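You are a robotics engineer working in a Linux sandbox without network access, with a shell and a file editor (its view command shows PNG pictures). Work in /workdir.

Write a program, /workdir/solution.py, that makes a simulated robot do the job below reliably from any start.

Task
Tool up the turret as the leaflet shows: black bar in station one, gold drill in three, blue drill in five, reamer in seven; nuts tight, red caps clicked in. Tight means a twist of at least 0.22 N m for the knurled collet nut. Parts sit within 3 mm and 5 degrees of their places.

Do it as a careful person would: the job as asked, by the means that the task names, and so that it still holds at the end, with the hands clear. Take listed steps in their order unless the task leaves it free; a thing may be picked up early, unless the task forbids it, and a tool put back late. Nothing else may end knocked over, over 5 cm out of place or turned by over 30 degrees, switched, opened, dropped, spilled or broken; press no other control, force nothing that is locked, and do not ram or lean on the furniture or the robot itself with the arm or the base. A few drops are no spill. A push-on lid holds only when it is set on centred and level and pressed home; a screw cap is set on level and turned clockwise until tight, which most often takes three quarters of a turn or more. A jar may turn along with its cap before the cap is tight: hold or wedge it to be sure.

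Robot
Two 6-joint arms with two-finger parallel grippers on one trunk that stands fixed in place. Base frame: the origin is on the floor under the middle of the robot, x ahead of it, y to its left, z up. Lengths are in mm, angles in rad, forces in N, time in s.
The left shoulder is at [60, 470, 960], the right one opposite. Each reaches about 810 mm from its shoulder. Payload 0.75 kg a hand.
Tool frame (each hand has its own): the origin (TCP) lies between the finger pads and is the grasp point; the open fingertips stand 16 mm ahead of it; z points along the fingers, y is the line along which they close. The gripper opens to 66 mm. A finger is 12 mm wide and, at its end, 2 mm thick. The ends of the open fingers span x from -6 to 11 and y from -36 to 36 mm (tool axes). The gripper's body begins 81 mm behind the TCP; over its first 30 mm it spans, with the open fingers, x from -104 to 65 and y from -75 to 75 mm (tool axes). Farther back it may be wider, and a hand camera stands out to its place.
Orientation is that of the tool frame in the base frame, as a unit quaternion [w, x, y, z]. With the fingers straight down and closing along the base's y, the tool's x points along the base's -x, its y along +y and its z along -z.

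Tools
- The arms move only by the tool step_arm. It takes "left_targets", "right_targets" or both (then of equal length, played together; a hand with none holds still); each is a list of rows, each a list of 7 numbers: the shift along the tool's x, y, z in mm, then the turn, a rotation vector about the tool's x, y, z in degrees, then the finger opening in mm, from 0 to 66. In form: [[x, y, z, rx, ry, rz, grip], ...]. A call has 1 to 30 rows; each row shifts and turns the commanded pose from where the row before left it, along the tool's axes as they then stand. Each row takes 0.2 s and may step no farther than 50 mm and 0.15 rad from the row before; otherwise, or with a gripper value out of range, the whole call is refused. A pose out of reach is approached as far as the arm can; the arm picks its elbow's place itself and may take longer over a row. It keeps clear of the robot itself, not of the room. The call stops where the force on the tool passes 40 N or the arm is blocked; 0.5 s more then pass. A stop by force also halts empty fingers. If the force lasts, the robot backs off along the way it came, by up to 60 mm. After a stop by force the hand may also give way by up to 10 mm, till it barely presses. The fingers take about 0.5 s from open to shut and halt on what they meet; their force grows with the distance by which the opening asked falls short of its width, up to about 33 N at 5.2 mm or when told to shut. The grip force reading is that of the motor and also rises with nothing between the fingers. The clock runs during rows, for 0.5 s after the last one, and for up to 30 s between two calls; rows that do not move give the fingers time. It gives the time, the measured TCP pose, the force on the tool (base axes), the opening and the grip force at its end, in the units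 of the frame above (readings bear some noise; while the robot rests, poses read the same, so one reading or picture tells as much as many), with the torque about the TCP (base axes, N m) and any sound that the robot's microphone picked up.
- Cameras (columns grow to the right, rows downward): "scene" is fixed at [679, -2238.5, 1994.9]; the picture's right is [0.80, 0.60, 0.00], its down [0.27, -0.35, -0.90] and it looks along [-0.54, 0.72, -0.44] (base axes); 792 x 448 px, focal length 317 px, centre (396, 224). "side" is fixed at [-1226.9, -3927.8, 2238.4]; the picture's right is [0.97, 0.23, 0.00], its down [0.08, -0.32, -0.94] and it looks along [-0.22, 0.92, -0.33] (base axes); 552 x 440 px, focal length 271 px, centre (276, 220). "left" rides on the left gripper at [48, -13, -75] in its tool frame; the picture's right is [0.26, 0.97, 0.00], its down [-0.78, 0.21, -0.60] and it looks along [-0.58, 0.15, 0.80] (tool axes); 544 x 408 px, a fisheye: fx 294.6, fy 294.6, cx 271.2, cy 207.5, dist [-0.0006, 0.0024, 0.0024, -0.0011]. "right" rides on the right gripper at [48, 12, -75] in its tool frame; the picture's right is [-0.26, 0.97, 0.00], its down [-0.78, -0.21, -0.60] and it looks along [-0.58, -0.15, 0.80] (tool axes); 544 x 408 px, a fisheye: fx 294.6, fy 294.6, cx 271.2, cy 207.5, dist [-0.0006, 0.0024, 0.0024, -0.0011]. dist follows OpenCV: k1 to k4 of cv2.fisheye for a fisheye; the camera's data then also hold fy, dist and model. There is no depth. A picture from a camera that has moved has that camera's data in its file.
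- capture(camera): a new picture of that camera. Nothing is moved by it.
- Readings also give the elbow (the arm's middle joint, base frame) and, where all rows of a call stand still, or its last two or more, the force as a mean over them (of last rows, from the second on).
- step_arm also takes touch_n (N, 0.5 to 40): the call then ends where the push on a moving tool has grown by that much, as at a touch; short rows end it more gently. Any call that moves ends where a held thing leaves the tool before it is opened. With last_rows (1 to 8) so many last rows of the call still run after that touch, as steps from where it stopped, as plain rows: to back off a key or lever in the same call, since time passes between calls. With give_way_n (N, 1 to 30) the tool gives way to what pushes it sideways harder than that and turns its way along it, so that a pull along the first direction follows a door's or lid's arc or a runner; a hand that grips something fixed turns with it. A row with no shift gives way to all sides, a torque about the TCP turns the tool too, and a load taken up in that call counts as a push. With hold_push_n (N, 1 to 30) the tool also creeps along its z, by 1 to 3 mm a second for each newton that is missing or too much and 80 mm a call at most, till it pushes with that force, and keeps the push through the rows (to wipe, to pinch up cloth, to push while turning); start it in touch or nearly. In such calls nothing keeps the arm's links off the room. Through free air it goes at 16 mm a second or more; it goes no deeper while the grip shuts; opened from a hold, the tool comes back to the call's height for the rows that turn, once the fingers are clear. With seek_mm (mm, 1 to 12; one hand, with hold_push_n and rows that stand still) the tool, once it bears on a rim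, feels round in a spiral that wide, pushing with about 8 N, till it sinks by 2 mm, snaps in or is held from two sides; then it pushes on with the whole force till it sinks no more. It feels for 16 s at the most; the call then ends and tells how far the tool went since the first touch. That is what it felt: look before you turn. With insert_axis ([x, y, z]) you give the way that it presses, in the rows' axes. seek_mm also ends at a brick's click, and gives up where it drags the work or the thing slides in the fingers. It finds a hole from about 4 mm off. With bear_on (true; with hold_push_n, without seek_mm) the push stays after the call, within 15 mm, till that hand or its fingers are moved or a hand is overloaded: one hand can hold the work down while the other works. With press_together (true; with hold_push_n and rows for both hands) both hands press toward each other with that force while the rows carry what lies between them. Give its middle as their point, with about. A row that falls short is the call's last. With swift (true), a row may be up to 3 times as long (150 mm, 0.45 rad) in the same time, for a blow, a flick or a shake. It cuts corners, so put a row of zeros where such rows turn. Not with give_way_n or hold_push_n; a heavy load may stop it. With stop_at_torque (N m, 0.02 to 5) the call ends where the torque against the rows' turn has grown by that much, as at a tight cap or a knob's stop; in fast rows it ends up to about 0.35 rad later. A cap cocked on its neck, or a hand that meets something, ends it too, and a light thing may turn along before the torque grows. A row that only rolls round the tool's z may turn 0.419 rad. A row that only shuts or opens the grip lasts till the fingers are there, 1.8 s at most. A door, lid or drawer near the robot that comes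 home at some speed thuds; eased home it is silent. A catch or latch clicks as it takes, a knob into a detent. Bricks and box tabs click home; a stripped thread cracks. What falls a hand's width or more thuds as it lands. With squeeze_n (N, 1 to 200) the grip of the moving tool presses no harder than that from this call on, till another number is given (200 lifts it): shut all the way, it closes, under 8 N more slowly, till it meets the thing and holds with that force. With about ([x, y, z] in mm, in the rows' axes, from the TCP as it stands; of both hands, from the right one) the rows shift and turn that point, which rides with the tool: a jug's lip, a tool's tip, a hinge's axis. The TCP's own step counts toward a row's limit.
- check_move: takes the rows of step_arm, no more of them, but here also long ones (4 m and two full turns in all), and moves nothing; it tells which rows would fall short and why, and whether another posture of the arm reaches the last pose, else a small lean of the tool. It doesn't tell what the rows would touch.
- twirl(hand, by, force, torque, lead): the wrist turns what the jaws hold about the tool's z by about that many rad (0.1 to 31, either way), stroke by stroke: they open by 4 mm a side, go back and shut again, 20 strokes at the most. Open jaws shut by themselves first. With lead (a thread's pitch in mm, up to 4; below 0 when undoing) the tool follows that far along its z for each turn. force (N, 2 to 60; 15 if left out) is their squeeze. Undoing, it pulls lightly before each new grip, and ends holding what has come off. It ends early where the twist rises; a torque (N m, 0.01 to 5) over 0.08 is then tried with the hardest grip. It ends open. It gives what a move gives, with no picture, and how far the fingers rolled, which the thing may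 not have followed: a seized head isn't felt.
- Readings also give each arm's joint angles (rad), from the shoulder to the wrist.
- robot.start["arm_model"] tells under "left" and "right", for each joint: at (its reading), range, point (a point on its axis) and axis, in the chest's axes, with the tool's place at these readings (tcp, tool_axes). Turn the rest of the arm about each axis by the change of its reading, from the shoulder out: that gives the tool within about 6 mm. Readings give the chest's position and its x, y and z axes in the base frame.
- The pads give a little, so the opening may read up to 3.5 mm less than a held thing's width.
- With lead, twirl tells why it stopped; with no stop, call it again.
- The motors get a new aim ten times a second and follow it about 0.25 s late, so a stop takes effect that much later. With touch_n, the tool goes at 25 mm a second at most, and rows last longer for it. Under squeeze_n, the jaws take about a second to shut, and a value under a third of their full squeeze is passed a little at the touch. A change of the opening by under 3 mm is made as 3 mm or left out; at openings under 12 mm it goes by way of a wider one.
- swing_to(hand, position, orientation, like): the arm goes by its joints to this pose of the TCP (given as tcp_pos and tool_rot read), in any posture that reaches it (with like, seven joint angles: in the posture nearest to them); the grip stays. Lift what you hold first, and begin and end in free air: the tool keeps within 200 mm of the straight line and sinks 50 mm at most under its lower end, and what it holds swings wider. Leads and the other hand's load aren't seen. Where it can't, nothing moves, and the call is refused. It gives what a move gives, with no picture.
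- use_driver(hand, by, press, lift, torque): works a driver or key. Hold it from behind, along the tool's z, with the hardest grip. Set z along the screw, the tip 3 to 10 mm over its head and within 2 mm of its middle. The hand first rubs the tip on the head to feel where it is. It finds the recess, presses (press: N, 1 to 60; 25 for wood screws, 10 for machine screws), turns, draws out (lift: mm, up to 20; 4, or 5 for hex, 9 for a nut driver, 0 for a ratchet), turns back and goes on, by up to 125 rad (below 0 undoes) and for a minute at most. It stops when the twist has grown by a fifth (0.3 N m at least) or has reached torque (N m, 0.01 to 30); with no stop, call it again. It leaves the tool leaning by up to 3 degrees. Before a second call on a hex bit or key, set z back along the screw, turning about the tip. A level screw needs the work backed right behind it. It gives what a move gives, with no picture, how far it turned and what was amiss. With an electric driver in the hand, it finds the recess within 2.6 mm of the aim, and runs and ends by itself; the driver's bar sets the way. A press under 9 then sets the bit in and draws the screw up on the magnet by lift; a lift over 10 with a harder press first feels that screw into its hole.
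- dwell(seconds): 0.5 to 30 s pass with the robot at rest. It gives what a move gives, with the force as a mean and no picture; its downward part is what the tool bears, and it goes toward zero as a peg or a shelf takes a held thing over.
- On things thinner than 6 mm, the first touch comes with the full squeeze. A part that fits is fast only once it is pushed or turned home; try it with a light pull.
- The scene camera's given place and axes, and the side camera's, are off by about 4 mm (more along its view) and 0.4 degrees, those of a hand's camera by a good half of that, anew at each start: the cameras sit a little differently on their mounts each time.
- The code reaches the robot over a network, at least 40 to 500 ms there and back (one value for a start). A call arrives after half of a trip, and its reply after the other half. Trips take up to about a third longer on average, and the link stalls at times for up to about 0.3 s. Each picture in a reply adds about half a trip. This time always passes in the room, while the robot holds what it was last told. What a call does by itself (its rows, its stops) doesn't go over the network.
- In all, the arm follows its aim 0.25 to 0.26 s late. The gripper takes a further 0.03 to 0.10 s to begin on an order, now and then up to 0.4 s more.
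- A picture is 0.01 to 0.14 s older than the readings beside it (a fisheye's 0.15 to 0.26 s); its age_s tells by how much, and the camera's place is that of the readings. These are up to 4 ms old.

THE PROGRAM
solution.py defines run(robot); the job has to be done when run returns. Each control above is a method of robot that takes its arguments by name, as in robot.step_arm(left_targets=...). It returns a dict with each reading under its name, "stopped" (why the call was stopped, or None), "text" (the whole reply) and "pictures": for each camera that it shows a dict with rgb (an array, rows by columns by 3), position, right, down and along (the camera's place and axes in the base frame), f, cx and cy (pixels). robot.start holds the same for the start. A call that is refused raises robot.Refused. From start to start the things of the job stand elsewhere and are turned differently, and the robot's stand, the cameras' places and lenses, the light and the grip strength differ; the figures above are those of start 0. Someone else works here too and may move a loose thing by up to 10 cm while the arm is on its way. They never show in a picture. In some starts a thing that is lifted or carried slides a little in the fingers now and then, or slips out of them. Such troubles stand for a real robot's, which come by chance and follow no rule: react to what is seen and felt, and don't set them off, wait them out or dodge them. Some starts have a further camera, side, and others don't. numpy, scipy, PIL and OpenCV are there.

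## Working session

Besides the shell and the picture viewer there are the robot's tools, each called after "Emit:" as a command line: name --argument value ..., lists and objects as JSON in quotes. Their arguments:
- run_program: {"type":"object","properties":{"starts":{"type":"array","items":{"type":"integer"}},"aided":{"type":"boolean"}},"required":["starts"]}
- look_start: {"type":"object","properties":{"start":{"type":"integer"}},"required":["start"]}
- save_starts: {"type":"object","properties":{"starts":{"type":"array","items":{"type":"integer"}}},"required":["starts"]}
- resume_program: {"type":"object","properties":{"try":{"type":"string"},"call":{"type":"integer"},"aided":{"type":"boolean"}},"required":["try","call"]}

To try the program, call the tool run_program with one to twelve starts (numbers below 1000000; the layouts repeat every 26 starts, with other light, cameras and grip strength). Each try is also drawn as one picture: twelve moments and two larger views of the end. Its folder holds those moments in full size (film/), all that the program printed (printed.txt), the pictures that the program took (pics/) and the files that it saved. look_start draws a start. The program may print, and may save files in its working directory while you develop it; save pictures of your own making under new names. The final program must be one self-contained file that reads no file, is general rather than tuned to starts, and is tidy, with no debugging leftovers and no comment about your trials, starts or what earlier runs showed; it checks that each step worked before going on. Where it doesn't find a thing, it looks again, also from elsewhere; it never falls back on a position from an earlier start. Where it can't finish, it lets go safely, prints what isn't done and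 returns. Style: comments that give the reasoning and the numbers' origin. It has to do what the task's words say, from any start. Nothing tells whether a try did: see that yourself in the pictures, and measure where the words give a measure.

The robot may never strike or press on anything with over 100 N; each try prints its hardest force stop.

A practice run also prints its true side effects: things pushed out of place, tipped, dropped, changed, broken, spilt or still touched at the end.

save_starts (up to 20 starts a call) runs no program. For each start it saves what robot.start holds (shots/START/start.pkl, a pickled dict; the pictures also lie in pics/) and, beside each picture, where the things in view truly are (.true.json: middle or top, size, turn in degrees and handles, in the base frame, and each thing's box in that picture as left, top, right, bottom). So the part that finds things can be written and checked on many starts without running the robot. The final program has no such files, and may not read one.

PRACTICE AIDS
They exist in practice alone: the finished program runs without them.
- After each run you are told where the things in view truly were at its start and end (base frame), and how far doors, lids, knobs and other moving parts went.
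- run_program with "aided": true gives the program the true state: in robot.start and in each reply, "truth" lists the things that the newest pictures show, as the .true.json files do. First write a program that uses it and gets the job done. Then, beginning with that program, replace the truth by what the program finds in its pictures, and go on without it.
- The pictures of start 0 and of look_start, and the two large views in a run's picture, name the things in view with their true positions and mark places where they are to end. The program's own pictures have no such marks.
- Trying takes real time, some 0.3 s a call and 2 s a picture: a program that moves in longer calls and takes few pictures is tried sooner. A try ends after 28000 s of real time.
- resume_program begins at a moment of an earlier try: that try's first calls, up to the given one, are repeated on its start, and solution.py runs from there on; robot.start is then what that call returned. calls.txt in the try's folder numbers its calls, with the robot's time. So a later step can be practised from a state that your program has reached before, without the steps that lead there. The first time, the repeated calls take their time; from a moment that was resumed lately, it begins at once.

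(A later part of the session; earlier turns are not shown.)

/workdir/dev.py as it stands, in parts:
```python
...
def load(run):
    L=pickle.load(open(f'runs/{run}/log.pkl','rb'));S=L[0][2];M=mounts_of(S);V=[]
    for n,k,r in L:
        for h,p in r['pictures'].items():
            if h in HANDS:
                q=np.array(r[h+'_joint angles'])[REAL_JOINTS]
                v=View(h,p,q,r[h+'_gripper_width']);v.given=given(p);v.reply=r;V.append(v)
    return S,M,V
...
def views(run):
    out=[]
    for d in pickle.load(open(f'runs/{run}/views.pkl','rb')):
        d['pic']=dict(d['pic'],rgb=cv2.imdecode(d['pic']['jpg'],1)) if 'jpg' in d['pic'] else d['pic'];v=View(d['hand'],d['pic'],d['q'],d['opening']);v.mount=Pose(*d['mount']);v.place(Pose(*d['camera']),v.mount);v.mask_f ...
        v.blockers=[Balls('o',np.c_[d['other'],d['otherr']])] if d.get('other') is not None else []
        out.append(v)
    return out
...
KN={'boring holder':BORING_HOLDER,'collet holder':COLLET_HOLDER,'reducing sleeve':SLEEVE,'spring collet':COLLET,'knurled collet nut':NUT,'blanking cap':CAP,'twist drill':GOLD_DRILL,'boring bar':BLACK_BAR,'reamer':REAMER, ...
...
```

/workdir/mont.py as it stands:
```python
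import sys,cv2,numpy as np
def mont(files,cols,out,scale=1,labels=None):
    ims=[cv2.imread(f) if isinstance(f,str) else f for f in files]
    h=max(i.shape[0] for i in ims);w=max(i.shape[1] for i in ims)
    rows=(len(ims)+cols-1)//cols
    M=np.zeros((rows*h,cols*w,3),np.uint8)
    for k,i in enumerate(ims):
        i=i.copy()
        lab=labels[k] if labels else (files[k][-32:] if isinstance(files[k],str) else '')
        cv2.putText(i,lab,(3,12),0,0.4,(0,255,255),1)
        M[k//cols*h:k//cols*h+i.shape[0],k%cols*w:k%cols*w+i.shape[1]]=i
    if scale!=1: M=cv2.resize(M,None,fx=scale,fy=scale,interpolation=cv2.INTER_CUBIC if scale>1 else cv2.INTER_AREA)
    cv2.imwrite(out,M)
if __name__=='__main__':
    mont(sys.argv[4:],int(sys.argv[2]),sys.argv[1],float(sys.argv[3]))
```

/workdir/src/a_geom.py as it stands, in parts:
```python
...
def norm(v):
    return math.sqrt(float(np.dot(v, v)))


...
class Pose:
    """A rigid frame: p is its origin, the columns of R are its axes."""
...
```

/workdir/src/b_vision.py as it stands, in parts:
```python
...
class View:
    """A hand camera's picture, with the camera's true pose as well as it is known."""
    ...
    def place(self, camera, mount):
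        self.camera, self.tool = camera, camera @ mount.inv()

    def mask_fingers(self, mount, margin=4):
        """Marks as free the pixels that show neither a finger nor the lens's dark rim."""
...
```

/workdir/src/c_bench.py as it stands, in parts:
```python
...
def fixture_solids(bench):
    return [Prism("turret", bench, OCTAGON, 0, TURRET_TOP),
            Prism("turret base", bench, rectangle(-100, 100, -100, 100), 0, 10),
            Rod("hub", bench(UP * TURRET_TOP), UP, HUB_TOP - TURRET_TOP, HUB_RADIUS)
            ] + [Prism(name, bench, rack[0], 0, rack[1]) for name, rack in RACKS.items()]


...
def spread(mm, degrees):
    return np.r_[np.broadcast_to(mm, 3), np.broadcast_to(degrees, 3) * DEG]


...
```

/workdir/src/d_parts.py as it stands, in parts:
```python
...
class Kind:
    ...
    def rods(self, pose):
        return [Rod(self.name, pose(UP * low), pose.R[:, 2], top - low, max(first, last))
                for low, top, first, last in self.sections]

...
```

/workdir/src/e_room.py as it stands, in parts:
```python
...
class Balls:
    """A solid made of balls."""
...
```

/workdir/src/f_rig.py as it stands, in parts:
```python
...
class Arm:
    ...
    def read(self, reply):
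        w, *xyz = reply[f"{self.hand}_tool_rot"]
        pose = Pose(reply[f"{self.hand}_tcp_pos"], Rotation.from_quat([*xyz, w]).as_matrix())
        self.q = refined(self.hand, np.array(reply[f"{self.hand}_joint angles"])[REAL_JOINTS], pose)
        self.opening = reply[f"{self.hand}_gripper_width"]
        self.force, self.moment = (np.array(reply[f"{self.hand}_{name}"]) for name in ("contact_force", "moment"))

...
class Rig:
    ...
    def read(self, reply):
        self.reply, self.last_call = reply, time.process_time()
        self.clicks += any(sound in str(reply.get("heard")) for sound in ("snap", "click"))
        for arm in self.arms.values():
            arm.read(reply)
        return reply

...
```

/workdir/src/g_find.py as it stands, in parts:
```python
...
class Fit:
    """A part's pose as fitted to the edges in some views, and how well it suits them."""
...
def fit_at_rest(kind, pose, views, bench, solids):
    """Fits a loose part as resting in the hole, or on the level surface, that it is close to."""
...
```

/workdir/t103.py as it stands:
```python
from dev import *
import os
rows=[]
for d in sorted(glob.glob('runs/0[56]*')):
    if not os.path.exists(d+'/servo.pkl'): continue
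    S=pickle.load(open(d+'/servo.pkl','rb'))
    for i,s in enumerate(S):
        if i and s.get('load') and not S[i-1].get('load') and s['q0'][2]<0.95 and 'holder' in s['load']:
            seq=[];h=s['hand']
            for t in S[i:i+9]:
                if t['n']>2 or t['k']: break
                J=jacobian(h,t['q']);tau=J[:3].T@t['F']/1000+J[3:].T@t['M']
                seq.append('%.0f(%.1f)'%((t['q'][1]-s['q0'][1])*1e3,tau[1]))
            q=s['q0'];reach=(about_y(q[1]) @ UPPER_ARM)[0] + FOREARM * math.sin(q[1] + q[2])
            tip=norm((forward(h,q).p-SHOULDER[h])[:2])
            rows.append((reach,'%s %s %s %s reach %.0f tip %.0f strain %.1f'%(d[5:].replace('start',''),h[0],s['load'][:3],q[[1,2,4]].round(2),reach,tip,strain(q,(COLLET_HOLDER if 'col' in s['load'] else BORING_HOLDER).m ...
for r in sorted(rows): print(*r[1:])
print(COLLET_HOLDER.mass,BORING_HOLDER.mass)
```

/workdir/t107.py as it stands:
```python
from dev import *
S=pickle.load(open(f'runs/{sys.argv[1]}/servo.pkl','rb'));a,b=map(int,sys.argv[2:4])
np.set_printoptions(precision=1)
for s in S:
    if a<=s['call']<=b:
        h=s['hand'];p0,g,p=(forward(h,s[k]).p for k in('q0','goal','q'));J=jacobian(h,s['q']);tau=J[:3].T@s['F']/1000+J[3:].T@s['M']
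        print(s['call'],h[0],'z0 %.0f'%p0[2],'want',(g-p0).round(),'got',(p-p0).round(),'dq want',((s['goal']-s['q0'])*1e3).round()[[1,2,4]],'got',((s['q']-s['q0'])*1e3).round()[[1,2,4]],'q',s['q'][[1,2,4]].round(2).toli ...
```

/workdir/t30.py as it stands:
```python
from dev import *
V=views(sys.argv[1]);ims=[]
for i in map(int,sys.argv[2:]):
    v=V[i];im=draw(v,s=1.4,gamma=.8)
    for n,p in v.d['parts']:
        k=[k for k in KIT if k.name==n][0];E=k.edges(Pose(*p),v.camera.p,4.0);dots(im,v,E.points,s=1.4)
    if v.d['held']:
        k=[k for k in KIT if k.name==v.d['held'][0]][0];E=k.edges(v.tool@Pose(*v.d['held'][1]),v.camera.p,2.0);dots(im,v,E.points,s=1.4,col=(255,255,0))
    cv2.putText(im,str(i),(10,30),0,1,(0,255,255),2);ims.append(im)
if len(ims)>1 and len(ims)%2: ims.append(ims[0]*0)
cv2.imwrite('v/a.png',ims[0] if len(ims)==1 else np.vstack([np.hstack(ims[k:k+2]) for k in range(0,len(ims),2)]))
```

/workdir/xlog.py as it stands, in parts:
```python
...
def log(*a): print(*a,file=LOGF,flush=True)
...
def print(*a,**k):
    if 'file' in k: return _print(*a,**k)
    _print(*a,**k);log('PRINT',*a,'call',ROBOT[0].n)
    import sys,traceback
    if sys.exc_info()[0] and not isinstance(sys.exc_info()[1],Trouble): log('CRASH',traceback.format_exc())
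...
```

```bash
cd /workdir; python3 t107.py 065_start225 500 572 | cut -c1-200 | sed -n '4,14p;38,70p'; sed -i 's/runs\/0\[56\]\*/runs\/065*/' t103.py; python3 t103.py | cut -c1-190 | tail -12; grep -B3 -A2 "force on the tool" runs/065_start2{27,34,36}/log.txt | cut -c1-200
```

```text
503 r z0 817 want [-0. -1. -1.] got [ 0. -0. -1.] dq want [-2.  7. -2.] got [ 1.  3. -8.] q [1.07, 0.86, 0.35] F [10. 10. -6.] tau [ 2.2 -0.8 -1. ]
504 r z0 816 want [-1. -1. -0.] got [-1. -1. -1.] dq want [-3.  4.  6.] got [-1.  1.  9.] q [1.07, 0.86, 0.36] F [12. 12. -7.] tau [ 2.6 -1.1 -1.4]
506 r z0 815 want [-0.  0.  8.] got [-3. -2.  0.] dq want [-15.   2.  12.] got [-11.  13.   9.] q [1.06, 0.88, 0.37] F [14. 13. -4.] tau [-0.1 -3.1 -2.2]
507 r z0 815 want [4. 3. 8.] got [1. 1. 3.] dq want [  3. -18. -13.] got [ 0. -6.  0.] q [1.06, 0.87, 0.37] F [-14. -14.   1.] tau [2.5 4.6 2.8]
508 r z0 818 want [3. 2. 8.] got [2. 1. 4.] dq want [-5. -9. -4.] got [ 0. -6. -7.] q [1.06, 0.87, 0.36] F [  5.   5. -10.] tau [6.2 2.8 0.7]
509 r z0 821 want [0. 0. 8.] got [0. 0. 1.] dq want [-13.  -1.  10.] got [-2.  1. -1.] q [1.06, 0.87, 0.36] F [ 12.  14. -15.] tau [ 8.4  2.2 -0.6]
510 r z0 822 want [ 5.  5. 24.] got [ 5.  4. 12.] dq want [-22. -13. -13.] got [  0. -31.   4.] q [1.06, 0.84, 0.37] F [ 19.  18. -18.] tau [ 9.8  2.2 -0.6]
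515 r z0 835 want [-5. -5. 16.] got [-11.  -8. -11.] dq want [-51.  29.  53.] got [-20.  38.  57.] q [1.04, 0.88, 0.42] F [ 10.  12. -15.] tau [ 8.4  2.6 -0.3]
516 r z0 823 want [ 5.  6. 24.] got [2. 1. 3.] dq want [-23. -14. -13.] got [-1. -3. -7.] q [1.04, 0.87, 0.42] F [ 15.  15. -20.] tau [11.8  3.8  0. ]
518 r z0 826 want [ 5.  5. 24.] got [1. 2. 3.] dq want [-22. -13. -13.] got [ -1.   1. -17.] q [1.04, 0.87, 0.4] F [ 15.  15. -10.] tau [ 4.9 -0.3 -1.2]
519 r z0 829 want [ 5.  5. 24.] got [ 3.  3. 10.] dq want [-22. -13. -13.] got [ -5. -13.  -8.] q [1.03, 0.86, 0.39] F [  6.   7. -15.] tau [9.7 4.4 0.9]
548 r z0 859 want [ 5.  5. 24.] got [1. 1. 2.] dq want [-22. -14. -13.] got [ -1.   1. -11.] q [0.99, 0.85, 0.5] F [ 20.  18. -10.] tau [ 4.9 -1.1 -2.1]
549 r z0 861 want [ 5.  5. 24.] got [3. 2. 7.] dq want [-22. -14. -13.] got [ -3.  -5. -16.] q [0.99, 0.84, 0.48] F [ 13.  12. -15.] tau [9.4 3.1 0. ]
551 r z0 867 want [-3. -2.  6.] got [-6. -4. -8.] dq want [-16.   2.  34.] got [-1.  4. 45.] q [0.99, 0.84, 0.52] F [ 5.  5. -8.] tau [ 4.5  1.5 -0.2]
552 r z0 859 want [ 5.  5. 24.] got [ 2.  4. 11.] dq want [-22. -14. -13.] got [-11.  -3. -14.] q [0.98, 0.84, 0.51] F [  5.   3. -10.] tau [7.2 3.5 0.9]
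553 r z0 871 want [-0.  0.  8.] got [-0. -1.  3.] dq want [-10.  -7.  17.] got [-6. -0.  8.] q [0.97, 0.84, 0.52] F [ 11.  11. -14.] tau [ 8.2  2.5 -0.5]
554 r z0 874 want [1. 2. 8.] got [-0.  0.  1.] dq want [-7. -8.  1.] got [-1. -3.  3.] q [0.97, 0.84, 0.52] F [  9.   9. -15.] tau [9.6 3.9 0.3]
555 r z0 875 want [2. 1. 8.] got [1. 1. 4.] dq want [-7. -5. -3.] got [-1. -7. -3.] q [0.97, 0.83, 0.52] F [ 13.  12. -17.] tau [11.   4.1  0. ]
556 r z0 879 want [-0. -0.  8.] got [-0. -0.  1.] dq want [-12.  -3.  15.] got [-0. -8. 16.] q [0.97, 0.82, 0.53] F [ 16.  15. -19.] tau [11.6  3.7 -0.5]
558 r z0 880 want [ 4.  4. 24.] got [2. 1. 4.] dq want [-22. -14. -13.] got [ -1.  -4. -11.] q [0.97, 0.82, 0.52] F [14. 12. -8.] tau [ 4.6  0.1 -1.1]
560 r z0 884 want [-3. -2.  9.] got [-5. -4. -7.] dq want [-19.  -1.  35.] got [-3.  8. 36.] q [0.97, 0.83, 0.56] F [  3.   2. -10.] tau [6.7 3.4 0.7]
561 r z0 877 want [ 4.  4. 24.] got [1. 2. 3.] dq want [-22. -14. -13.] got [ -2.   1. -16.] q [0.96, 0.83, 0.54] F [ 18.  17. -15.] tau [ 8.7  1.6 -1.1]
562 r z0 880 want [ 4.  4. 24.] got [3. 2. 6.] dq want [-22. -14. -13.] got [  0.  -9. -16.] q [0.96, 0.82, 0.53] F [ 20.  20. -20.] tau [12.6  3.4 -0.9]
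564 r z0 886 want [-2. -2.  7.] got [-4. -4. -6.] dq want [-15.  -2.  31.] got [-1.  6. 32.] q [0.96, 0.83, 0.56] F [ 2.  2. -8.] tau [5.6 2.9 0.6]
565 r z0 880 want [ 4.  4. 24.] got [1. 2. 3.] dq want [-22. -14. -13.] got [ -2.   0. -13.] q [0.96, 0.83, 0.55] F [ 10.   9. -12.] tau [7.9 2.9 0.1]
566 r z0 883 want [ 4.  4. 24.] got [ 4.  3. 11.] dq want [-22. -14. -13.] got [ -0. -20. -10.] q [0.96, 0.81, 0.54] F [ 16.  14. -17.] tau [10.8  3.4 -0.5]
571 r z0 894 want [-303. -180.  -60.] got [-297. -179.  -62.] dq want [-211.  595. 1167.] got [-212.  594. 1143.] q [0.74, 1.41, 1.68] F [ 1.  0. -1.] tau [-0.  -0.4 -0.6]
572 r z0 832 want [-6. -1.  8.] got [-6. -3.  4.] dq want [-11.  -1.  35.] got [-0.  0. 36.] q [0.74, 1.41, 1.72] F [  4.   5. -10.] tau [ 2.8 -1.  -2.7]
065_232 l bor [1.01 0.91 0.68] reach 568 tip 680 strain 1.2 -2(3.4) -2(5.7) -8(5.8) -37(5.8)
065_233 l bor [1.01 0.88 0.72] reach 571 tip 672 strain 1.0 -1(3.2) -2(6.2) -17(2.5) -25(7.4) -33(4.8)
065_232 l bor [1.1  0.87 0.66] reach 571 tip 694 strain 2.7 -4(4.8) -4(5.0) -8(6.4) -27(5.7) -40(7.1) -57(8.9)
065_230 l col [1.07 0.87 0.63] reach 571 tip 703 strain 2.4 -3(4.0) -4(6.1) -6(8.0) -12(7.7) -43(6.3)
065_225 r col [1.07 0.87 0.36] reach 572 tip 723 strain 4.4 -11(-0.1) -10(2.5) -10(6.2) -12(8.4) -11(9.8) -32(8.4) -32(11.8) -33(4.9) -38(9.7)
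065_231 r bor [1.07 0.83 0.54] reach 576 tip 705 strain 2.5 0(3.6) -2(5.1) -7(6.7) -35(6.2)
065_227 l bor [1.08 0.8  1.21] reach 578 tip 597 strain 2.6 -3(-1.2) -5(3.9) -36(1.6) -58(5.0) -72(6.1)
065_234 r bor [1.05 0.8  0.76] reach 578 tip 681 strain 2.0 -3(1.5) -3(6.7) -8(3.5) -34(6.0)
065_236 l col [1.12 0.78 0.58] reach 580 tip 718 strain 3.6 -0(-0.7) -1(6.0) -3(6.1) -28(5.9) -33(8.2) -54(8.2)
065_225 r col [1.13 0.75 0.39] reach 583 tip 737 strain 5.7 0(3.0) -1(5.2) -2(7.3) -3(9.4) -4(12.6) -19(5.4) -20(10.0) -23(13.3) -20(5.8)
065_225 r col [1.12 0.73 0.4 ] reach 584 tip 739 strain 6.8 -1(3.4) -3(4.9) -4(8.2) -5(8.6) -15(5.7) -16(10.0) -17(4.1) -18(8.8) -18(11.5)
0.4465571238350635 0.5150412033317753
runs/065_start227/log.txt-  confirm v [60, 61] [1, 1] a0.67 c1.00 flip-0.47 d [-0.5  0.5  0.9] T[ 0.4 -0.5 -0.2] t0/0 y-26
runs/065_start227/log.txt-  look v62(free) a0.62 n203 dfoot [-0.6 -0.1  0.8] dax 1.1 corr [-0.  0. -0.] T[-0.3 -0.4 -0.9] t0/1 y-27
runs/065_start227/log.txt- PUT [  0.  -83.   25.5] spin 290 cost 3.3 lift 62.0 w 30.6 call 305
runs/065_start227/log.txt:      !! 307 stopped in row 3 (left hand): the force on the tool passed its limit at 40 N (the readings are from after the stop); the commanded pose is now the measured one N
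runs/065_start227/log.txt-  look v63 a0.53 n202 dfoot [ 0.   0.3 -0.3] dax 0.6 corr [ 0.1 -0.  -0.1] T[-0.2 -0.4 -0.8] t1/1 y67
runs/065_start227/log.txt-   feel_down True -0.8,1.0,11.0(0) 0.4,0.6,12.0(-5) 0.8,0.1,10.6(-7) 1.6,-0.4,10.4(-11) 1.3,0.4,6.5(-10) 1.9,0.1,6.8(-3) 1.3,1.1,3.2(-2) 1.6,0.8,2.7(-2) 1.9,0.6,2.0(-4) 1.9,1
--
runs/065_start234/log.txt-  confirm v [50, 51] [1, 1] a0.66 c1.00 flip-0.43 d [-0.2  1.   0.2] T[ 0.5 -0.3  0.2] t0/0 y54
runs/065_start234/log.txt-  look v52 a0.73 n138 dfoot [-0.  -0.   0.8] dax 0.3 corr [ 0.4  0.1 -0.2] T[ 0.2 -1.2 -0.9] t0/0 y53
runs/065_start234/log.txt- PUT [  0.  -83.   25.5] spin 280 cost 4.8 lift 62.0 w 30.4 call 260
runs/065_start234/log.txt:      !! 262 stopped in row 3 (left hand): the force on the tool passed its limit at 40 N (the readings are from after the stop); the commanded pose is now the measured one N
runs/065_start234/log.txt-  look v53 a0.69 n138 dfoot [ 0.  -0.2 -0.1] dax 0.2 corr [0.2 0.  0.1] T[ 0.1 -0.7  0.3] t1/1 y116
runs/065_start234/log.txt-   feel_down True -1.5,2.2,11.9(0) -0.3,-0.2,16.0(-8) 0.8,-2.2,19.8(-17) 1.3,-2.9,20.5(-17) -1.5,0.9,10.9(-8) -1.4,0.7,11.9(-5) -0.6,0.1,12.7(-9) 0.9,-1.1,14.7(-16) 2.8,-2.7,
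--
runs/065_start236/log.txt-  confirm v [62, 63] [1, 0] a0.63 c1.00 flip-0.37 d [-0.  -0.   0.2] T[-0.1  0.2  0.4] t0/0 y20
runs/065_start236/log.txt-  look v64(free) a0.55 n198 dfoot [ 1.5 -0.   0.5] dax 0.4 corr [0. 0. 0.] T[-0.4  0.8  0.6] t1/1 y20
runs/065_start236/log.txt- PUT [-100.  200.    0.] spin 230 cost 0.7 lift 22.0 w 31.1 call 352
runs/065_start236/log.txt:      !! 353 stopped in row 3 (left hand): the force on the tool passed its limit at 40 N (the readings are from after the stop); the commanded pose is now the measured one N
runs/065_start236/log.txt:      !! 354 stopped in row 4 (left hand): the force on the tool passed its limit at 40 N (the readings are from after the stop); the commanded pose is now the measured one N
runs/065_start236/log.txt-  look v65 a0.60 n198 dfoot [-1.9 -1.5  0.5] dax 2.9 corr [ 0.2 -0.2 -0.2] T[-1.1 -0.4 -0.4] t5/3 y-95
runs/065_start236/log.txt-   feel_down False 1.3,-1.3,18.4(0) 2.1,-0.8,17.3(-4) 0.8,0.4,13.9(-6) 2.5,-0.2,13.2(-4) 3.0,-0.7,11.9(-7) 1.2,-0.1,8.9(-8) 0.1,-0.3,7.1(-1) 0.3,-0.7,5.6(-1) 0.0,-0.7,2.7(0) 
```

```bash
cd /workdir; for s in 227 230 234 235; do echo == $s; grep -B7 -A5 "PRINT At the \(collet nut\|boring\|black\)" runs/065_start$s/log.txt | cut -c1-230; done
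```

```text
== 227
   wedge 0.29 lead -1.00 tw0 -0.10 push -14>-12 maxF 22 0.17 0.25 -0.01 0.10 0.29 0.22 0.19 0.14 0.12 -0.04 w 40.1 [h16.0 rel 178.0 t1 z845.0] call 706
   wedge 0.30 lead 1.00 tw0 -0.32 push 14>13 maxF 21 -0.06 0.08 0.23 0.30 0.09 0.15 0.12 0.03 0.06 0.03 w 40.1 [h-12.0 rel 178.0 t1 z845.0] call 723
STATE 11 call 726 t 1313.2
DO the collet nut of station 3 3 f 0
ASIDE boring holder
TAKE boring holder left lean 30 h54 spin 140 open 62 cost 0.1 [156.8 257.8  -0.8] lift 22.0 call 726 t 1313.2
  confirm v [96, 97] [1, 1] a0.42 c1.00 flip-0.27 d [-0.5  0.2  0.6] T[ -5.3  56.  -11.8] t90/0 y5
PRINT At the collet nut of station 3: the fingers did not close on the boring holder. call 737
REVIEW red2 0.75/264 red4 0.79/549 red6 0.77/488 red8 0.74/239 col7 0.61/419 col3 0.70/310 spr3 0.63/156 rea7 0.74/201 gol3 0.64/335 col7 0.67/388
CLOSE [142.3 313.2  22.8] [116, 117, 118]
STOCK missing [] odd [('boring holder', array([142., 313.,  23.]), 91)] call 785
STATE 12 call 785 t 1438.7
DO the collet nut of station 3 3 f 1
--
   wedge 0.37 lead -1.00 tw0 -0.16 push -17>-14 maxF 19 0.20 0.16 0.25 0.37 0.30 0.23 0.20 0.12 -0.04 0.03 w 40.1 [h-57.0 rel 132.0 t0 z845.0] call 1068
   wedge 0.23 lead 1.00 tw0 -0.31 push 14>16 maxF 20 0.15 0.18 -0.01 -0.03 -0.07 -0.04 -0.09 -0.03 0.23 0.15 w 40.1 [h-85.0 rel 131.0 t1 z845.0] call 1084
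   wedge 0.34 lead -1.00 tw0 -0.25 push -15>-14 maxF 18 0.26 0.29 0.24 0.06 0.16 0.34 0.20 0.20 0.28 0.12 w 40.1 [h-116.0 rel 131.0 t0 z845.0] call 1103
STATE 13 call 1106 t 2133.8
DO the boring holder of station 5 5 f 0
TAKE boring holder left lean 50 h67 spin 0 open 62 cost 0.5 [-57.5 359.7  22.8] lift 22.0 call 1106 t 2133.8
  confirm v [133, 134] [1, 0] a0.17 c1.00 flip-0.15 d [ 2.  -0.5 -0.4] T[ 8.1 -4.1  0.2] t90/89 y-30
PRINT At the boring holder of station 5: the boring holder is not where it was. call 1112
REVIEW red2 0.78/560 red4 0.70/235 red6 0.78/237 red8 0.76/584 col7 0.56/214 col3 0.64/291 rea7 0.67/312 gol3 0.60/272 col7 0.66/418 col3 0.69/419
CLOSE [-30.8 385.5  22.4] [152, 153, 154]
STOCK missing [] odd [('boring holder', array([-30., 386.,  22.]), 89)] call 1155
STATE 14 call 1155 t 2243.6
DO the boring holder of station 5 5 f 1
== 230
  look v140(free) a0.74 n93 dfoot [ 0.6  0.1 -0.4] dax 0.9 corr [0. 0. 0.] T[-0.1 -0.2  0.7] t179/179 y-70
 PUT [-92.5 420.3  22.8] spin 0 cost 1.3 lift 22.0 w 45.4 call 1218
  look v141 a0.59 n93 dfoot [-0.1 -0.1  0.1] dax 0.1 corr [-0.1  0.   0. ] T[ 0.7  0.1 -0.1] t89/90 y150
   feel_down True -0.6,-0.2,20.4(0) -1.8,-0.7,16.1(-1) -3.2,-0.1,10.4(1) -3.1,-0.4,7.0(-0) -0.5,-0.2,4.1(0) 0.7,-0.1,1.8(-0) 0.7,-0.4,0.6(-1) F [-7.6 -0.7  2.3] lead [-0.4  0.3 -1.4] call 1229
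   lower None 0.7,-0.4,0.6(-1) 0.8,-0.7,-0.3(-4) 2.1,-1.5,-2.4(-5) 2.6,-1.5,-2.9(-2) 3.2,-2.0,-4.1(-5) 3.3,-2.0,-4.6(-7) F [-10.5   1.2  20.1] lead [-1.4  0.4 -7.3] call 1234
TAKE boring holder left lean 40 h54 spin 0 open 62 cost 0.7 [-92.5 420.3  22.8] lift 22.0 call 1238 t 2118.8
  confirm v [142, 143] [1, 0] a0.27 c1.00 flip-0.23 d [-2.2  2.3 -0. ] T[ 8.1 -4.1  0.2] t90/90 y153
PRINT At the boring holder of station 1: the boring holder is not where it was. call 1243
REVIEW red2 0.77/560 red4 0.70/236 red6 0.76/238 red8 0.77/608 col7 0.62/320 col3 0.68/309 rea7 0.65/312 gol3 0.61/269 col7 0.64/558 col3 0.72/527 bor5 0.82/810
CLOSE [-101.5  386.6   23. ] [161, 162, 163]
STOCK missing [] odd [('boring holder', array([-101.,  387.,   23.]), 90)] call 1286
STATE 15 call 1286 t 2219.1
DO the boring holder of station 1 1 f 1
== 234
  look v121 a0.79 n90 dfoot [ 0.1 -0.6  0.4] dax 1.3 corr [-0.1 -0.1 -0.1] T[-0.4 -0.5  0.3] t1/1 y-88
 PUT [-82.9  -0.7  67.4] spin 300 cost 0.3 lift 62.0 w 10.9 call 1142
  look v122 a0.78 n91 dfoot [-0.1 -0.   0.1] dax 0.3 corr [ 0.   0.3 -0.1] T[ 0.5 -0.   0.7] t2/0 y-28
  mouth [-0.  -0.1 -0.3] a0.67 T[-0.2  0.6  0.4] t0/1 y123
   feel_down True 0.6,3.0,22.1(0) 0.1,-0.0,14.0(3) 0.4,0.5,11.2(-2) 0.1,-0.2,7.4(0) -0.7,-1.1,3.9(1) -0.5,-0.8,2.0(-1) -0.0,0.0,-0.4(-0) 0.6,-0.2,-1.4(-2) 0.8,-0.2,-5.0(-0) F [0.7 0.9 2.9] lead [0. 0. 0.] call 1154
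   lower None 0.8,-0.3,33.7(0) 0.5,-0.6,22.8(1) 0.8,-0.4,13.8(-1) 1.0,-0.1,5.0(-1) 1.2,-0.1,-0.1(0) 1.1,0.0,-2.1(-1) 1.3,0.3,-2.2(-3) 1.5,0.4,-2.3(-6) F [-4.7 -8.  11.1] lead [-0.2 -0.3 -5.8] call 1161
 AT the black bar of station 1 v [123] a0.67 c1.00 n80 [ 0.4 -0.3 70.1] home False T[-0.3  0.9 -4.1] t0/1 y-28 t 1626.7
PRINT At the black bar of station 1: it is not seen in its seat. call 1166
 AT the black bar of station 1 v [129, 136, 128] a0.78 c1.00 n228 [ 0.2  0.5 65.6] home True T[-0.1  0.4  0.4] t0/0 y-28 t 1673.5
REVIEW red2 0.71/61 red4 0.79/545 red6 0.80/417 red8 0.75/297 col7 0.66/477 col3 0.77/330 rea7 0.71/281 gol3 0.65/384 col7 0.69/556 col3 0.76/280 bor5 0.71/199 bor1 0.80/374 blu5 0.71/173
STOCK missing [] odd [] call 1198
STATE 18 call 1198 t 1673.5
DO the black bar of station 1 1 f 1
== 235
   wedge 0.25 lead 1.00 tw0 -0.18 push 14>16 maxF 24 -0.01 -0.01 -0.13 -0.08 0.05 0.25 0.23 0.20 0.17 0.21 w 40.3 [h-73.0 rel 49.0 t0 z845.0] call 813
   wedge 0.34 lead -1.00 tw0 -0.07 push -12>-11 maxF 25 0.14 0.30 0.34 0.30 0.28 0.18 0.00 -0.06 -0.06 0.10 w 40.3 [h-104.0 rel 49.0 t1 z845.0] call 831
   wedge 0.26 lead 1.00 tw0 -0.15 push 12>14 maxF 25 0.15 0.01 0.07 0.01 -0.01 -0.07 -0.01 0.26 0.24 0.18 w 40.0 [h-132.0 rel 48.0 t1 z845.0] call 850
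STATE 12 call 853 t 1390.4
DO the boring holder of station 5 5 f 0
TAKE boring holder left lean 30 h54 spin 270 open 62 cost 0.3 [-109.8  384.    -0.2] lift 22.0 call 853 t 1390.4
  confirm v [99, 100] [1, 0] a0.37 c1.00 flip-0.33 d [ 0.1  0.3 -0.2] T[-60.3  75.7 -11.6] t90/0 y-142
PRINT At the boring holder of station 5: the fingers did not close on the boring holder. call 862
REVIEW red2 0.78/351 red4 0.80/524 red6 0.77/581 red8 0.77/319 col7 0.69/427 col3 0.69/337 rea7 0.73/321 gol3 0.66/225 col7 0.70/423 col3 0.68/414
CLOSE [-170.   460.9   22.8] [117, 118, 119]
STOCK missing [] odd [('boring holder', array([-170.,  460.,   23.]), 89)] call 906
STATE 13 call 906 t 1490.5
DO the boring holder of station 5 5 f 1
```

```bash
cd /workdir; cat t80.py; cat > t108.py <<'E'
import pickle,sys,numpy as np
for run,a,b in (('065_start227',88,99),('065_start235',92,102)):
    D=pickle.load(open(f'runs/{run}/views.pkl','rb'))
    for i in range(a,b):
        d=D[i];print(run,i,d['hand'],d['call'],[(np.round(t['centre']).tolist(),t['tilt']) for t in d['truth'] if t['name']=='boring holder'])
E
python3 t108.py; python3 t107.py 065_start227 726 740 | cut -c1-200;  python3 t107.py 065_start235 853 864 | cut -c1-200; python3 t30.py 065_start235 99 100; cp v/a.png v/b.png; python3 t30.py 065_start227 96 97
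```

```text
import pickle,sys
V=pickle.load(open(f'runs/{sys.argv[1]}/views.pkl','rb'))
for i in map(int,sys.argv[3:]):
    v=V[i];print(i,v['hand'],v['call'],v['O'],[(t['name'],t['centre'],t['tilt']) for t in v['truth'] if sys.argv[2] in t['name']])
065_start227 88 left 538 [([651.0, 228.0, 775.0], 0), ([564.0, 364.0, 775.0], 0)]
065_start227 89 left 542 [([651.0, 228.0, 775.0], 0), ([564.0, 364.0, 775.0], 0)]
065_start227 90 left 554 [([651.0, 228.0, 775.0], 0), ([564.0, 364.0, 775.0], 0)]
065_start227 91 left 568 [([651.0, 228.0, 775.0], 0), ([564.0, 364.0, 775.0], 0)]
065_start227 92 left 571 [([651.0, 228.0, 775.0], 0), ([564.0, 364.0, 775.0], 0)]
065_start227 93 left 633 [([651.0, 228.0, 775.0], 0), ([564.0, 364.0, 775.0], 0)]
065_start227 94 left 635 [([651.0, 228.0, 775.0], 0), ([564.0, 364.0, 775.0], 0)]
065_start227 95 left 638 [([651.0, 228.0, 775.0], 0), ([564.0, 364.0, 775.0], 0)]
065_start227 96 left 728 [([651.0, 228.0, 775.0], 0), ([564.0, 364.0, 775.0], 0)]
065_start227 97 left 731 [([646.0, 284.0, 763.0], 90), ([564.0, 364.0, 775.0], 0)]
065_start227 98 left 743 [([638.0, 283.0, 763.0], 90), ([564.0, 364.0, 775.0], 0)]
065_start235 92 left 664 [([335.0, 404.0, 775.0], 0), ([554.0, 149.0, 775.0], 0)]
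065_start235 93 left 675 [([335.0, 404.0, 775.0], 0), ([554.0, 149.0, 775.0], 0)]
065_start235 94 left 688 [([335.0, 404.0, 775.0], 0), ([554.0, 149.0, 775.0], 0)]
065_start235 95 right 692 [([335.0, 404.0, 775.0], 0), ([554.0, 149.0, 775.0], 0)]
065_start235 96 right 756 [([335.0, 404.0, 775.0], 0), ([554.0, 149.0, 775.0], 0)]
065_start235 97 right 758 [([335.0, 404.0, 775.0], 0), ([554.0, 149.0, 775.0], 0)]
065_start235 98 left 763 [([335.0, 404.0, 775.0], 0), ([554.0, 149.0, 775.0], 0)]
065_start235 99 left 855 [([335.0, 404.0, 775.0], 0), ([554.0, 149.0, 775.0], 0)]
065_start235 100 left 858 [([275.0, 480.0, 763.0], 90), ([554.0, 149.0, 775.0], 0)]
065_start235 101 left 868 [([275.0, 480.0, 763.0], 90), ([554.0, 149.0, 775.0], 0)]
726 l z0 867 want [-4. 10. 31.] got [-4. 10. 31.] dq want [-77.  38.  33.] got [-79.  41.  28.] q [0.67, 1.15, 1.01] F [ 11. -10.  -1.] tau [-0.3 -3.6 -2.9]
727 l z0 898 want [102. 174.  28.] got [101. 175.  29.] dq want [ 108. -328.  419.] got [ 107. -329.  424.] q [0.78, 0.82, 1.43] F [-10.   4.   0.] tau [0.3 2.3 2.3]
730 l z0 926 want [ 42.  -1. -88.] got [ 41.  -3. -89.] dq want [ -32.  446. -798.] got [ -30.  447. -798.] q [0.75, 1.26, 0.63] F [15. -7. -4.] tau [ 0.9 -3.2 -2.3]
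732 l z0 837 want [  8.  -1. -10.] got [ 8. -1. -9.] dq want [ 41. -41.  -2.] got [ 39. -41.   0.] q [0.79, 1.22, 0.63] F [-13.   4.   2.] tau [0.3 3.1 2.1]
733 l z0 828 want [  7.  -4. -15.] got [  8.  -2. -15.] dq want [ 54. -49.  -5.] got [ 53. -49.  -4.] q [0.84, 1.17, 0.62] F [-13.   6.   3.] tau [0.4 3.3 2.3]
734 l z0 813 want [  5.  -4. -10.] got [  7.  -3. -10.] dq want [ 40. -40.  -1.] got [ 44. -49.   4.] q [0.88, 1.13, 0.63] F [-13.   5.   3.] tau [0.4 3.2 2.2]
735 l z0 803 want [-2. -1. -0.] got [-1. -0. -2.] dq want [-4.  9. -5.] got [  0.   9. -11.] q [0.88, 1.13, 0.62] F [15. -6. -6.] tau [ 1.2 -2.7 -2.1]
736 l z0 800 want [-1. -1.  2.] got [-1.  0.  0.] dq want [-4.  0.  6.] got [-4.  4.  5.] q [0.88, 1.14, 0.62] F [ 9. -3. -6.] tau [ 2.2 -0.7 -1.2]
739 l z0 801 want [-5.  3. 10.] got [-5.  2. 12.] dq want [-39.  40.  -0.] got [-38.  32.   7.] q [0.84, 1.17, 0.63] F [15. -5. -6.] tau [ 1.2 -2.7 -2.3]
740 l z0 813 want [-14.   7.  24.] got [-16.   6.  24.] dq want [-95.  95.  -0.] got [-100.  107.  -11.] q [0.74, 1.28, 0.62] F [15. -6. -4.] tau [ 0.5 -3.4 -2.3]
853 l z0 869 want [-4. 16. 25.] got [-5. 15. 26.] dq want [-91.  85.   9.] got [-94.  88.   6.] q [0.74, 1.09, 0.82] F [ 10. -15.  -3.] tau [ 0.5 -3.4 -2.8]
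854 l z0 895 want [-170.  444.   33.] got [-172.  441.   32.] dq want [-1210.  1398.   156.] got [-1223.  1413.   144.] q [-0.48, 2.5, 0.96] F [-0. -2.  4.] tau [-0.8 -1.1 -0.1]
857 l z0 927 want [ 73. -21. -90.] got [ 71. -18. -92.] dq want [ 814. -476.  258.] got [ 819. -471.  258.] q [0.33, 2.03, 1.22] F [-7.  4.  1.] tau [0.6 2.8 1.3]
859 l z0 835 want [ -1.   5. -10.] got [-0.  3. -9.] dq want [ 10.  27. -47.] got [  6.  25. -50.] q [0.34, 2.05, 1.17] F [ 2. -2.  2.] tau [-0.7 -1.2 -0.3]
860 l z0 826 want [ -4.   9. -15.] got [ -4.   9. -13.] dq want [ 26.  32. -49.] got [ 24.  28. -44.] q [0.37, 2.08, 1.13] F [ 1. -2.  3.] tau [-0.9 -0.9  0. ]
861 l z0 812 want [ -3.   6. -12.] got [ -2.   7. -11.] dq want [ 19.  25. -44.] got [ 18.  25. -45.] q [0.38, 2.11, 1.08] F [ 2. -1.  3.] tau [-0.9 -0.9  0. ]
864 l z0 800 want [ 2. -6. 10.] got [-0. -4.  9.] dq want [-18. -21.  39.] got [-18. -14.  38.] q [0.37, 2.1, 1.12] F [-1.  2. -6.] tau [ 1.7  1.2 -0.3]
```

View /workdir/v/a.png

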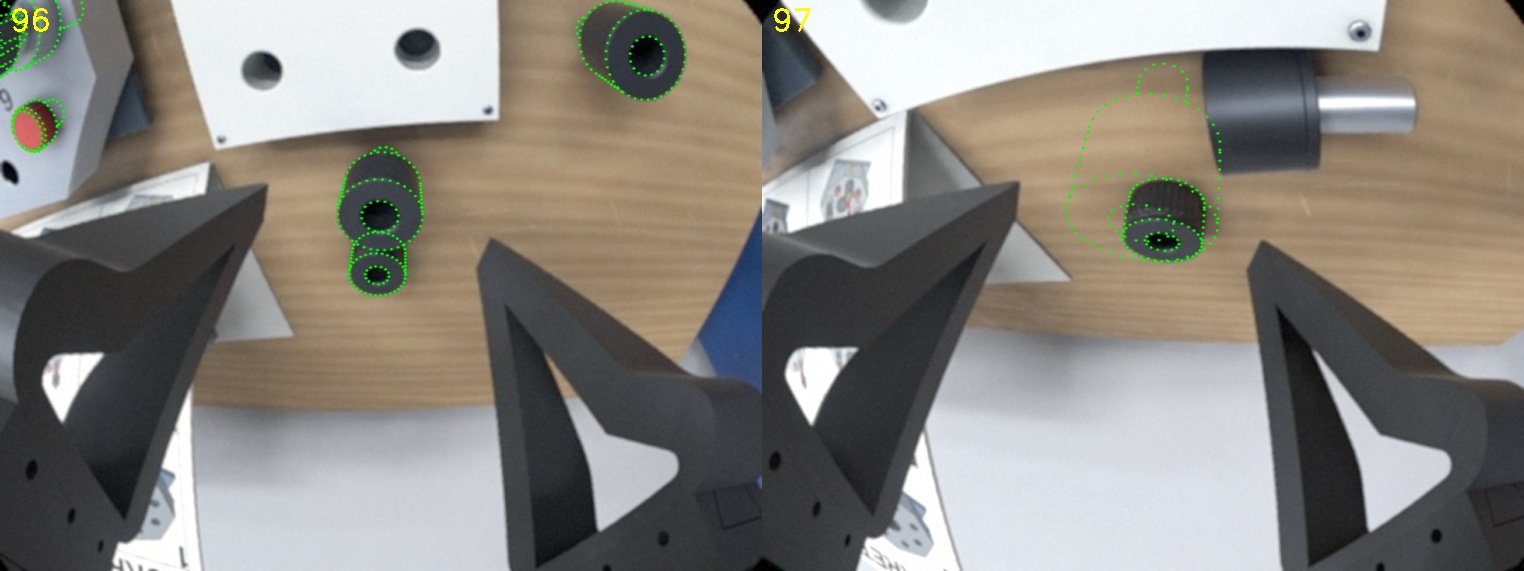

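View /workdir/v/b.png

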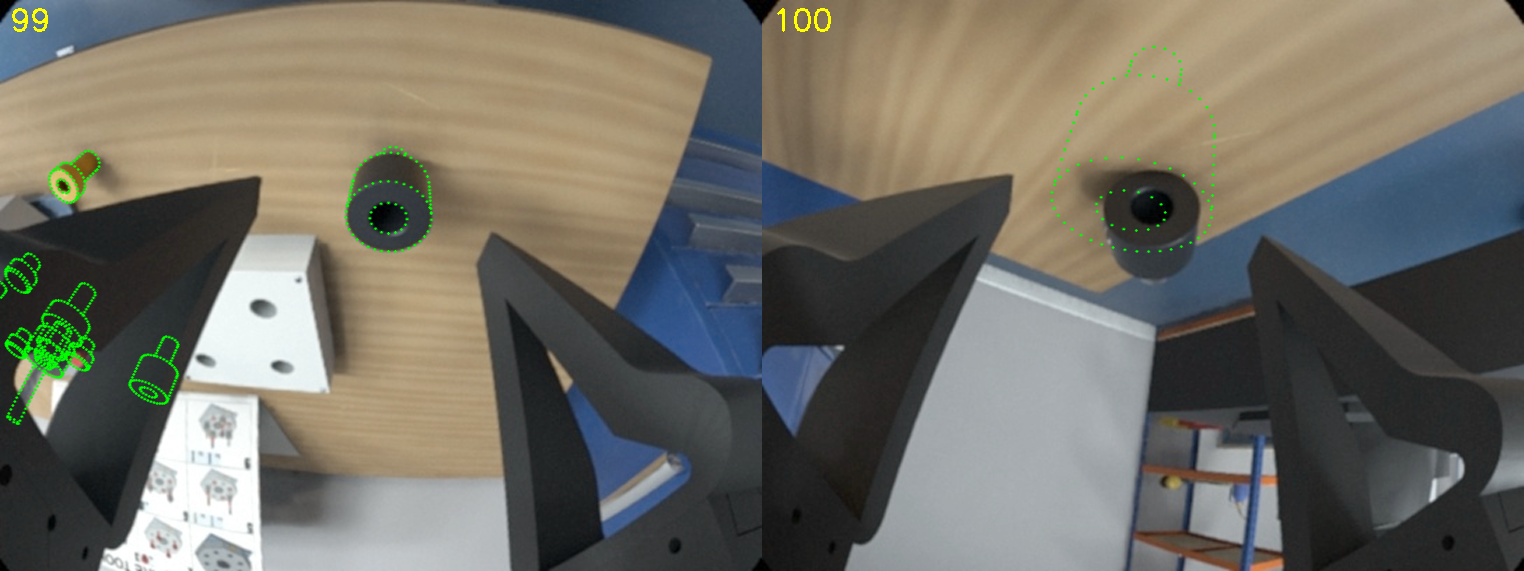

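```bash
cd /workdir; cat > t109.py <<'E'
from dev import *
import re
KINDS={k.name:k for k in KN.values()};out=[]
for run in sorted(glob.glob('runs/06[45]*')):
    D=pickle.load(open(f'{run}/views.pkl','rb'));L=open(f'{run}/log.txt').read().split('\n')
    for n,l in enumerate(L):
        m=re.match(r'TAKE (.*?) (left|right) .*\[(.*?)\] lift',l)
        c=m and re.match(r'  confirm v \[(.*?)\] .* a(\S+) c(\S+)',L[n+1])
        if not c: continue
        kind=KINDS[m[1]];foot=np.array(m[3].split(),float);d=D[int(c[1].split(',')[-1])]
        pic=dict(d['pic'],rgb=cv2.imdecode(d['pic']['jpg'],1));v=View(d['hand'],pic,d['q'],d['opening']);v.mount=Pose(*d['mount']);v.place(Pose(*d['camera']),v.mount);v.mask_fingers(v.mount)
        v.blockers=[Balls('o',np.c_[d['other'],d['otherr']])] if d.get('other') is not None else []
        P=[(KINDS[a],Pose(*p)) for a,p in d['parts']];me=min((p for p in P if p[0] is kind),key=lambda p:norm(p[1].p-foot))
        solids=fixture_solids(Pose(np.zeros(3)))+[r for p in P if p is not me for r in p[0].rods(p[1])]
        f=fit_at_rest(kind,me[1],[v],Pose(np.zeros(3)),solids) if 0 else Fit(kind,me[1],np.diag(spread([2.5,2.5,1.5],2.0)**2),[v],solids,(7,4,3,2))
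        out.append((f.agrees,f.count,run[5:],c[1],kind.name,c[2],L[n+2][:90]))
out.sort()
print(len(out))
for o in out[:22]: print('%.2f'%o[0],*o[1:])
E
ulimit -v 3000000; python3 t109.py
```

```text
476
0.11 196 065_start235 99, 100 boring holder 0.37 PRINT At the boring holder of station 5: the fingers did not close on the boring holder. c
0.12 205 065_start230 142, 143 boring holder 0.27 PRINT At the boring holder of station 1: the boring holder is not where it was. call 1243
0.15 205 065_start227 133, 134 boring holder 0.17 PRINT At the boring holder of station 5: the boring holder is not where it was. call 1112
0.17 194 065_start227 96, 97 boring holder 0.42 PRINT At the collet nut of station 3: the fingers did not close on the boring holder. call
0.45 84 064_start215 96, 97 reamer 0.67   look v98(free) a0.71 n79 dfoot [-1.3  0.3  1.9] dax 2.7 corr [ 0. -0.  0.] T[-1.4 -0.  -
0.46 77 064_start219 73, 74 gold drill 0.58   look v75 a0.66 n90 dfoot [-0.   2.9 -0.2] dax 2.1 corr [0.1 0.1 0. ] T[-0.3  0.1 -0.9] t
0.47 91 064_start218 94, 95 gold drill 0.59   look v96 a0.65 n100 dfoot [0.4 0.9 0.9] dax 0.4 corr [ 0.3 -0.1  0.1] T[ 0.  -0.2 -0.9] 
0.49 60 064_start218 79, 80 blue drill 0.62   look v81 a0.59 n75 dfoot [ 0.1 -0.9  0.6] dax 0.7 corr [ 0.1 -0.1  0.2] T[-0.3  0.2 -0.2
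0.49 60 064_start216 145, 146 blue drill 0.52   look v147 a0.62 n73 dfoot [-0.9 -0.1  0.6] dax 2.2 corr [ 0.1 -0.   0. ] T[-1.9  0.1 -1.
0.49 60 064_start215 157, 158 blue drill 0.55   look v159 a0.47 n67 dfoot [1.1 0.1 0.7] dax 1.7 corr [-0.1 -0.2 -0. ] T[ 1.7 -0.3 -1.8] 
0.49 80 064_start217 79, 80 gold drill 0.59   look v81 a0.68 n90 dfoot [-0.2  1.1  0.3] dax 0.1 corr [-0.1  0.3  0.3] T[ 0.4 -0.9 -0.1
0.49 129 065_start231 67, 68 spring collet 0.58   look v69(free) a0.59 n93 dfoot [0.1 0.3 0.7] dax 2.3 corr [0. 0. 0.] T[ 0.1  0.3 -0.7] t
0.53 130 065_start229 78, 79 spring collet 0.55   look v80 a0.55 n94 dfoot [ 1.1  0.4 -1.3] dax 2.7 corr [ 0.1 -0.1  0.1] T[-0.6  0.5  1.8
0.54 102 065_start235 39, 40 red cap 0.66   look v41 a0.57 n89 dfoot [ 0.5  0.1 -0.3] dax 1.2 corr [-0.2  0.2  0.4] T[-0.7 -0.8 -0.3
0.54 60 064_start223 145, 146 blue drill 0.56   look v147 a0.66 n70 dfoot [-0.1 -0.1  0.4] dax 1.4 corr [-0.1 -0.2  0.1] T[-1.3  0.2 -1.
0.54 91 064_start215 92, 93 gold drill 0.55   look v94 a0.55 n85 dfoot [ 1.6 -0.4  0.3] dax 0.5 corr [-0.1 -0.   0.1] T[-0.2  0.2 -0.2
0.55 104 065_start228 99, 100 gold drill 0.62   look v101 a0.66 n100 dfoot [ 0.1 -0.6  0.3] dax 0.9 corr [ 0.  -0.1 -0. ] T[-0.1 -0.7 -0
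0.55 243 064_start218 60, 61 collet holder 0.61   look v62(free) a0.56 n198 dfoot [1.9 0.9 0.4] dax 1.1 corr [0. 0. 0.] T[-1.1 -0.7  0.1] 
0.55 87 064_start215 86, 87 gold drill 0.55   look v88 a0.64 n84 dfoot [2.1 0.5 0.2] dax 0.6 corr [ 0.  -0.   0.1] T[-0.3  0.1 -0.5] t
0.55 130 064_start216 78, 79 spring collet 0.61   look v80 a0.67 n93 dfoot [-0.1  0.4  0.1] dax 1.6 corr [-0.5 -0.   0.1] T[-0.2 -0.3 -0.2
0.55 147 065_start225 93, 94 collet holder 0.67       !! 511 stopped in row 2 (right hand): the force on the tool passed its limit at 40 N
0.56 103 064_start222 77, 78 gold drill 0.59   look v79 a0.62 n100 dfoot [-0.  -0.1 -0.3] dax 1.5 corr [-0.   0.1  0.3] T[-2.  -1.1  0.
```

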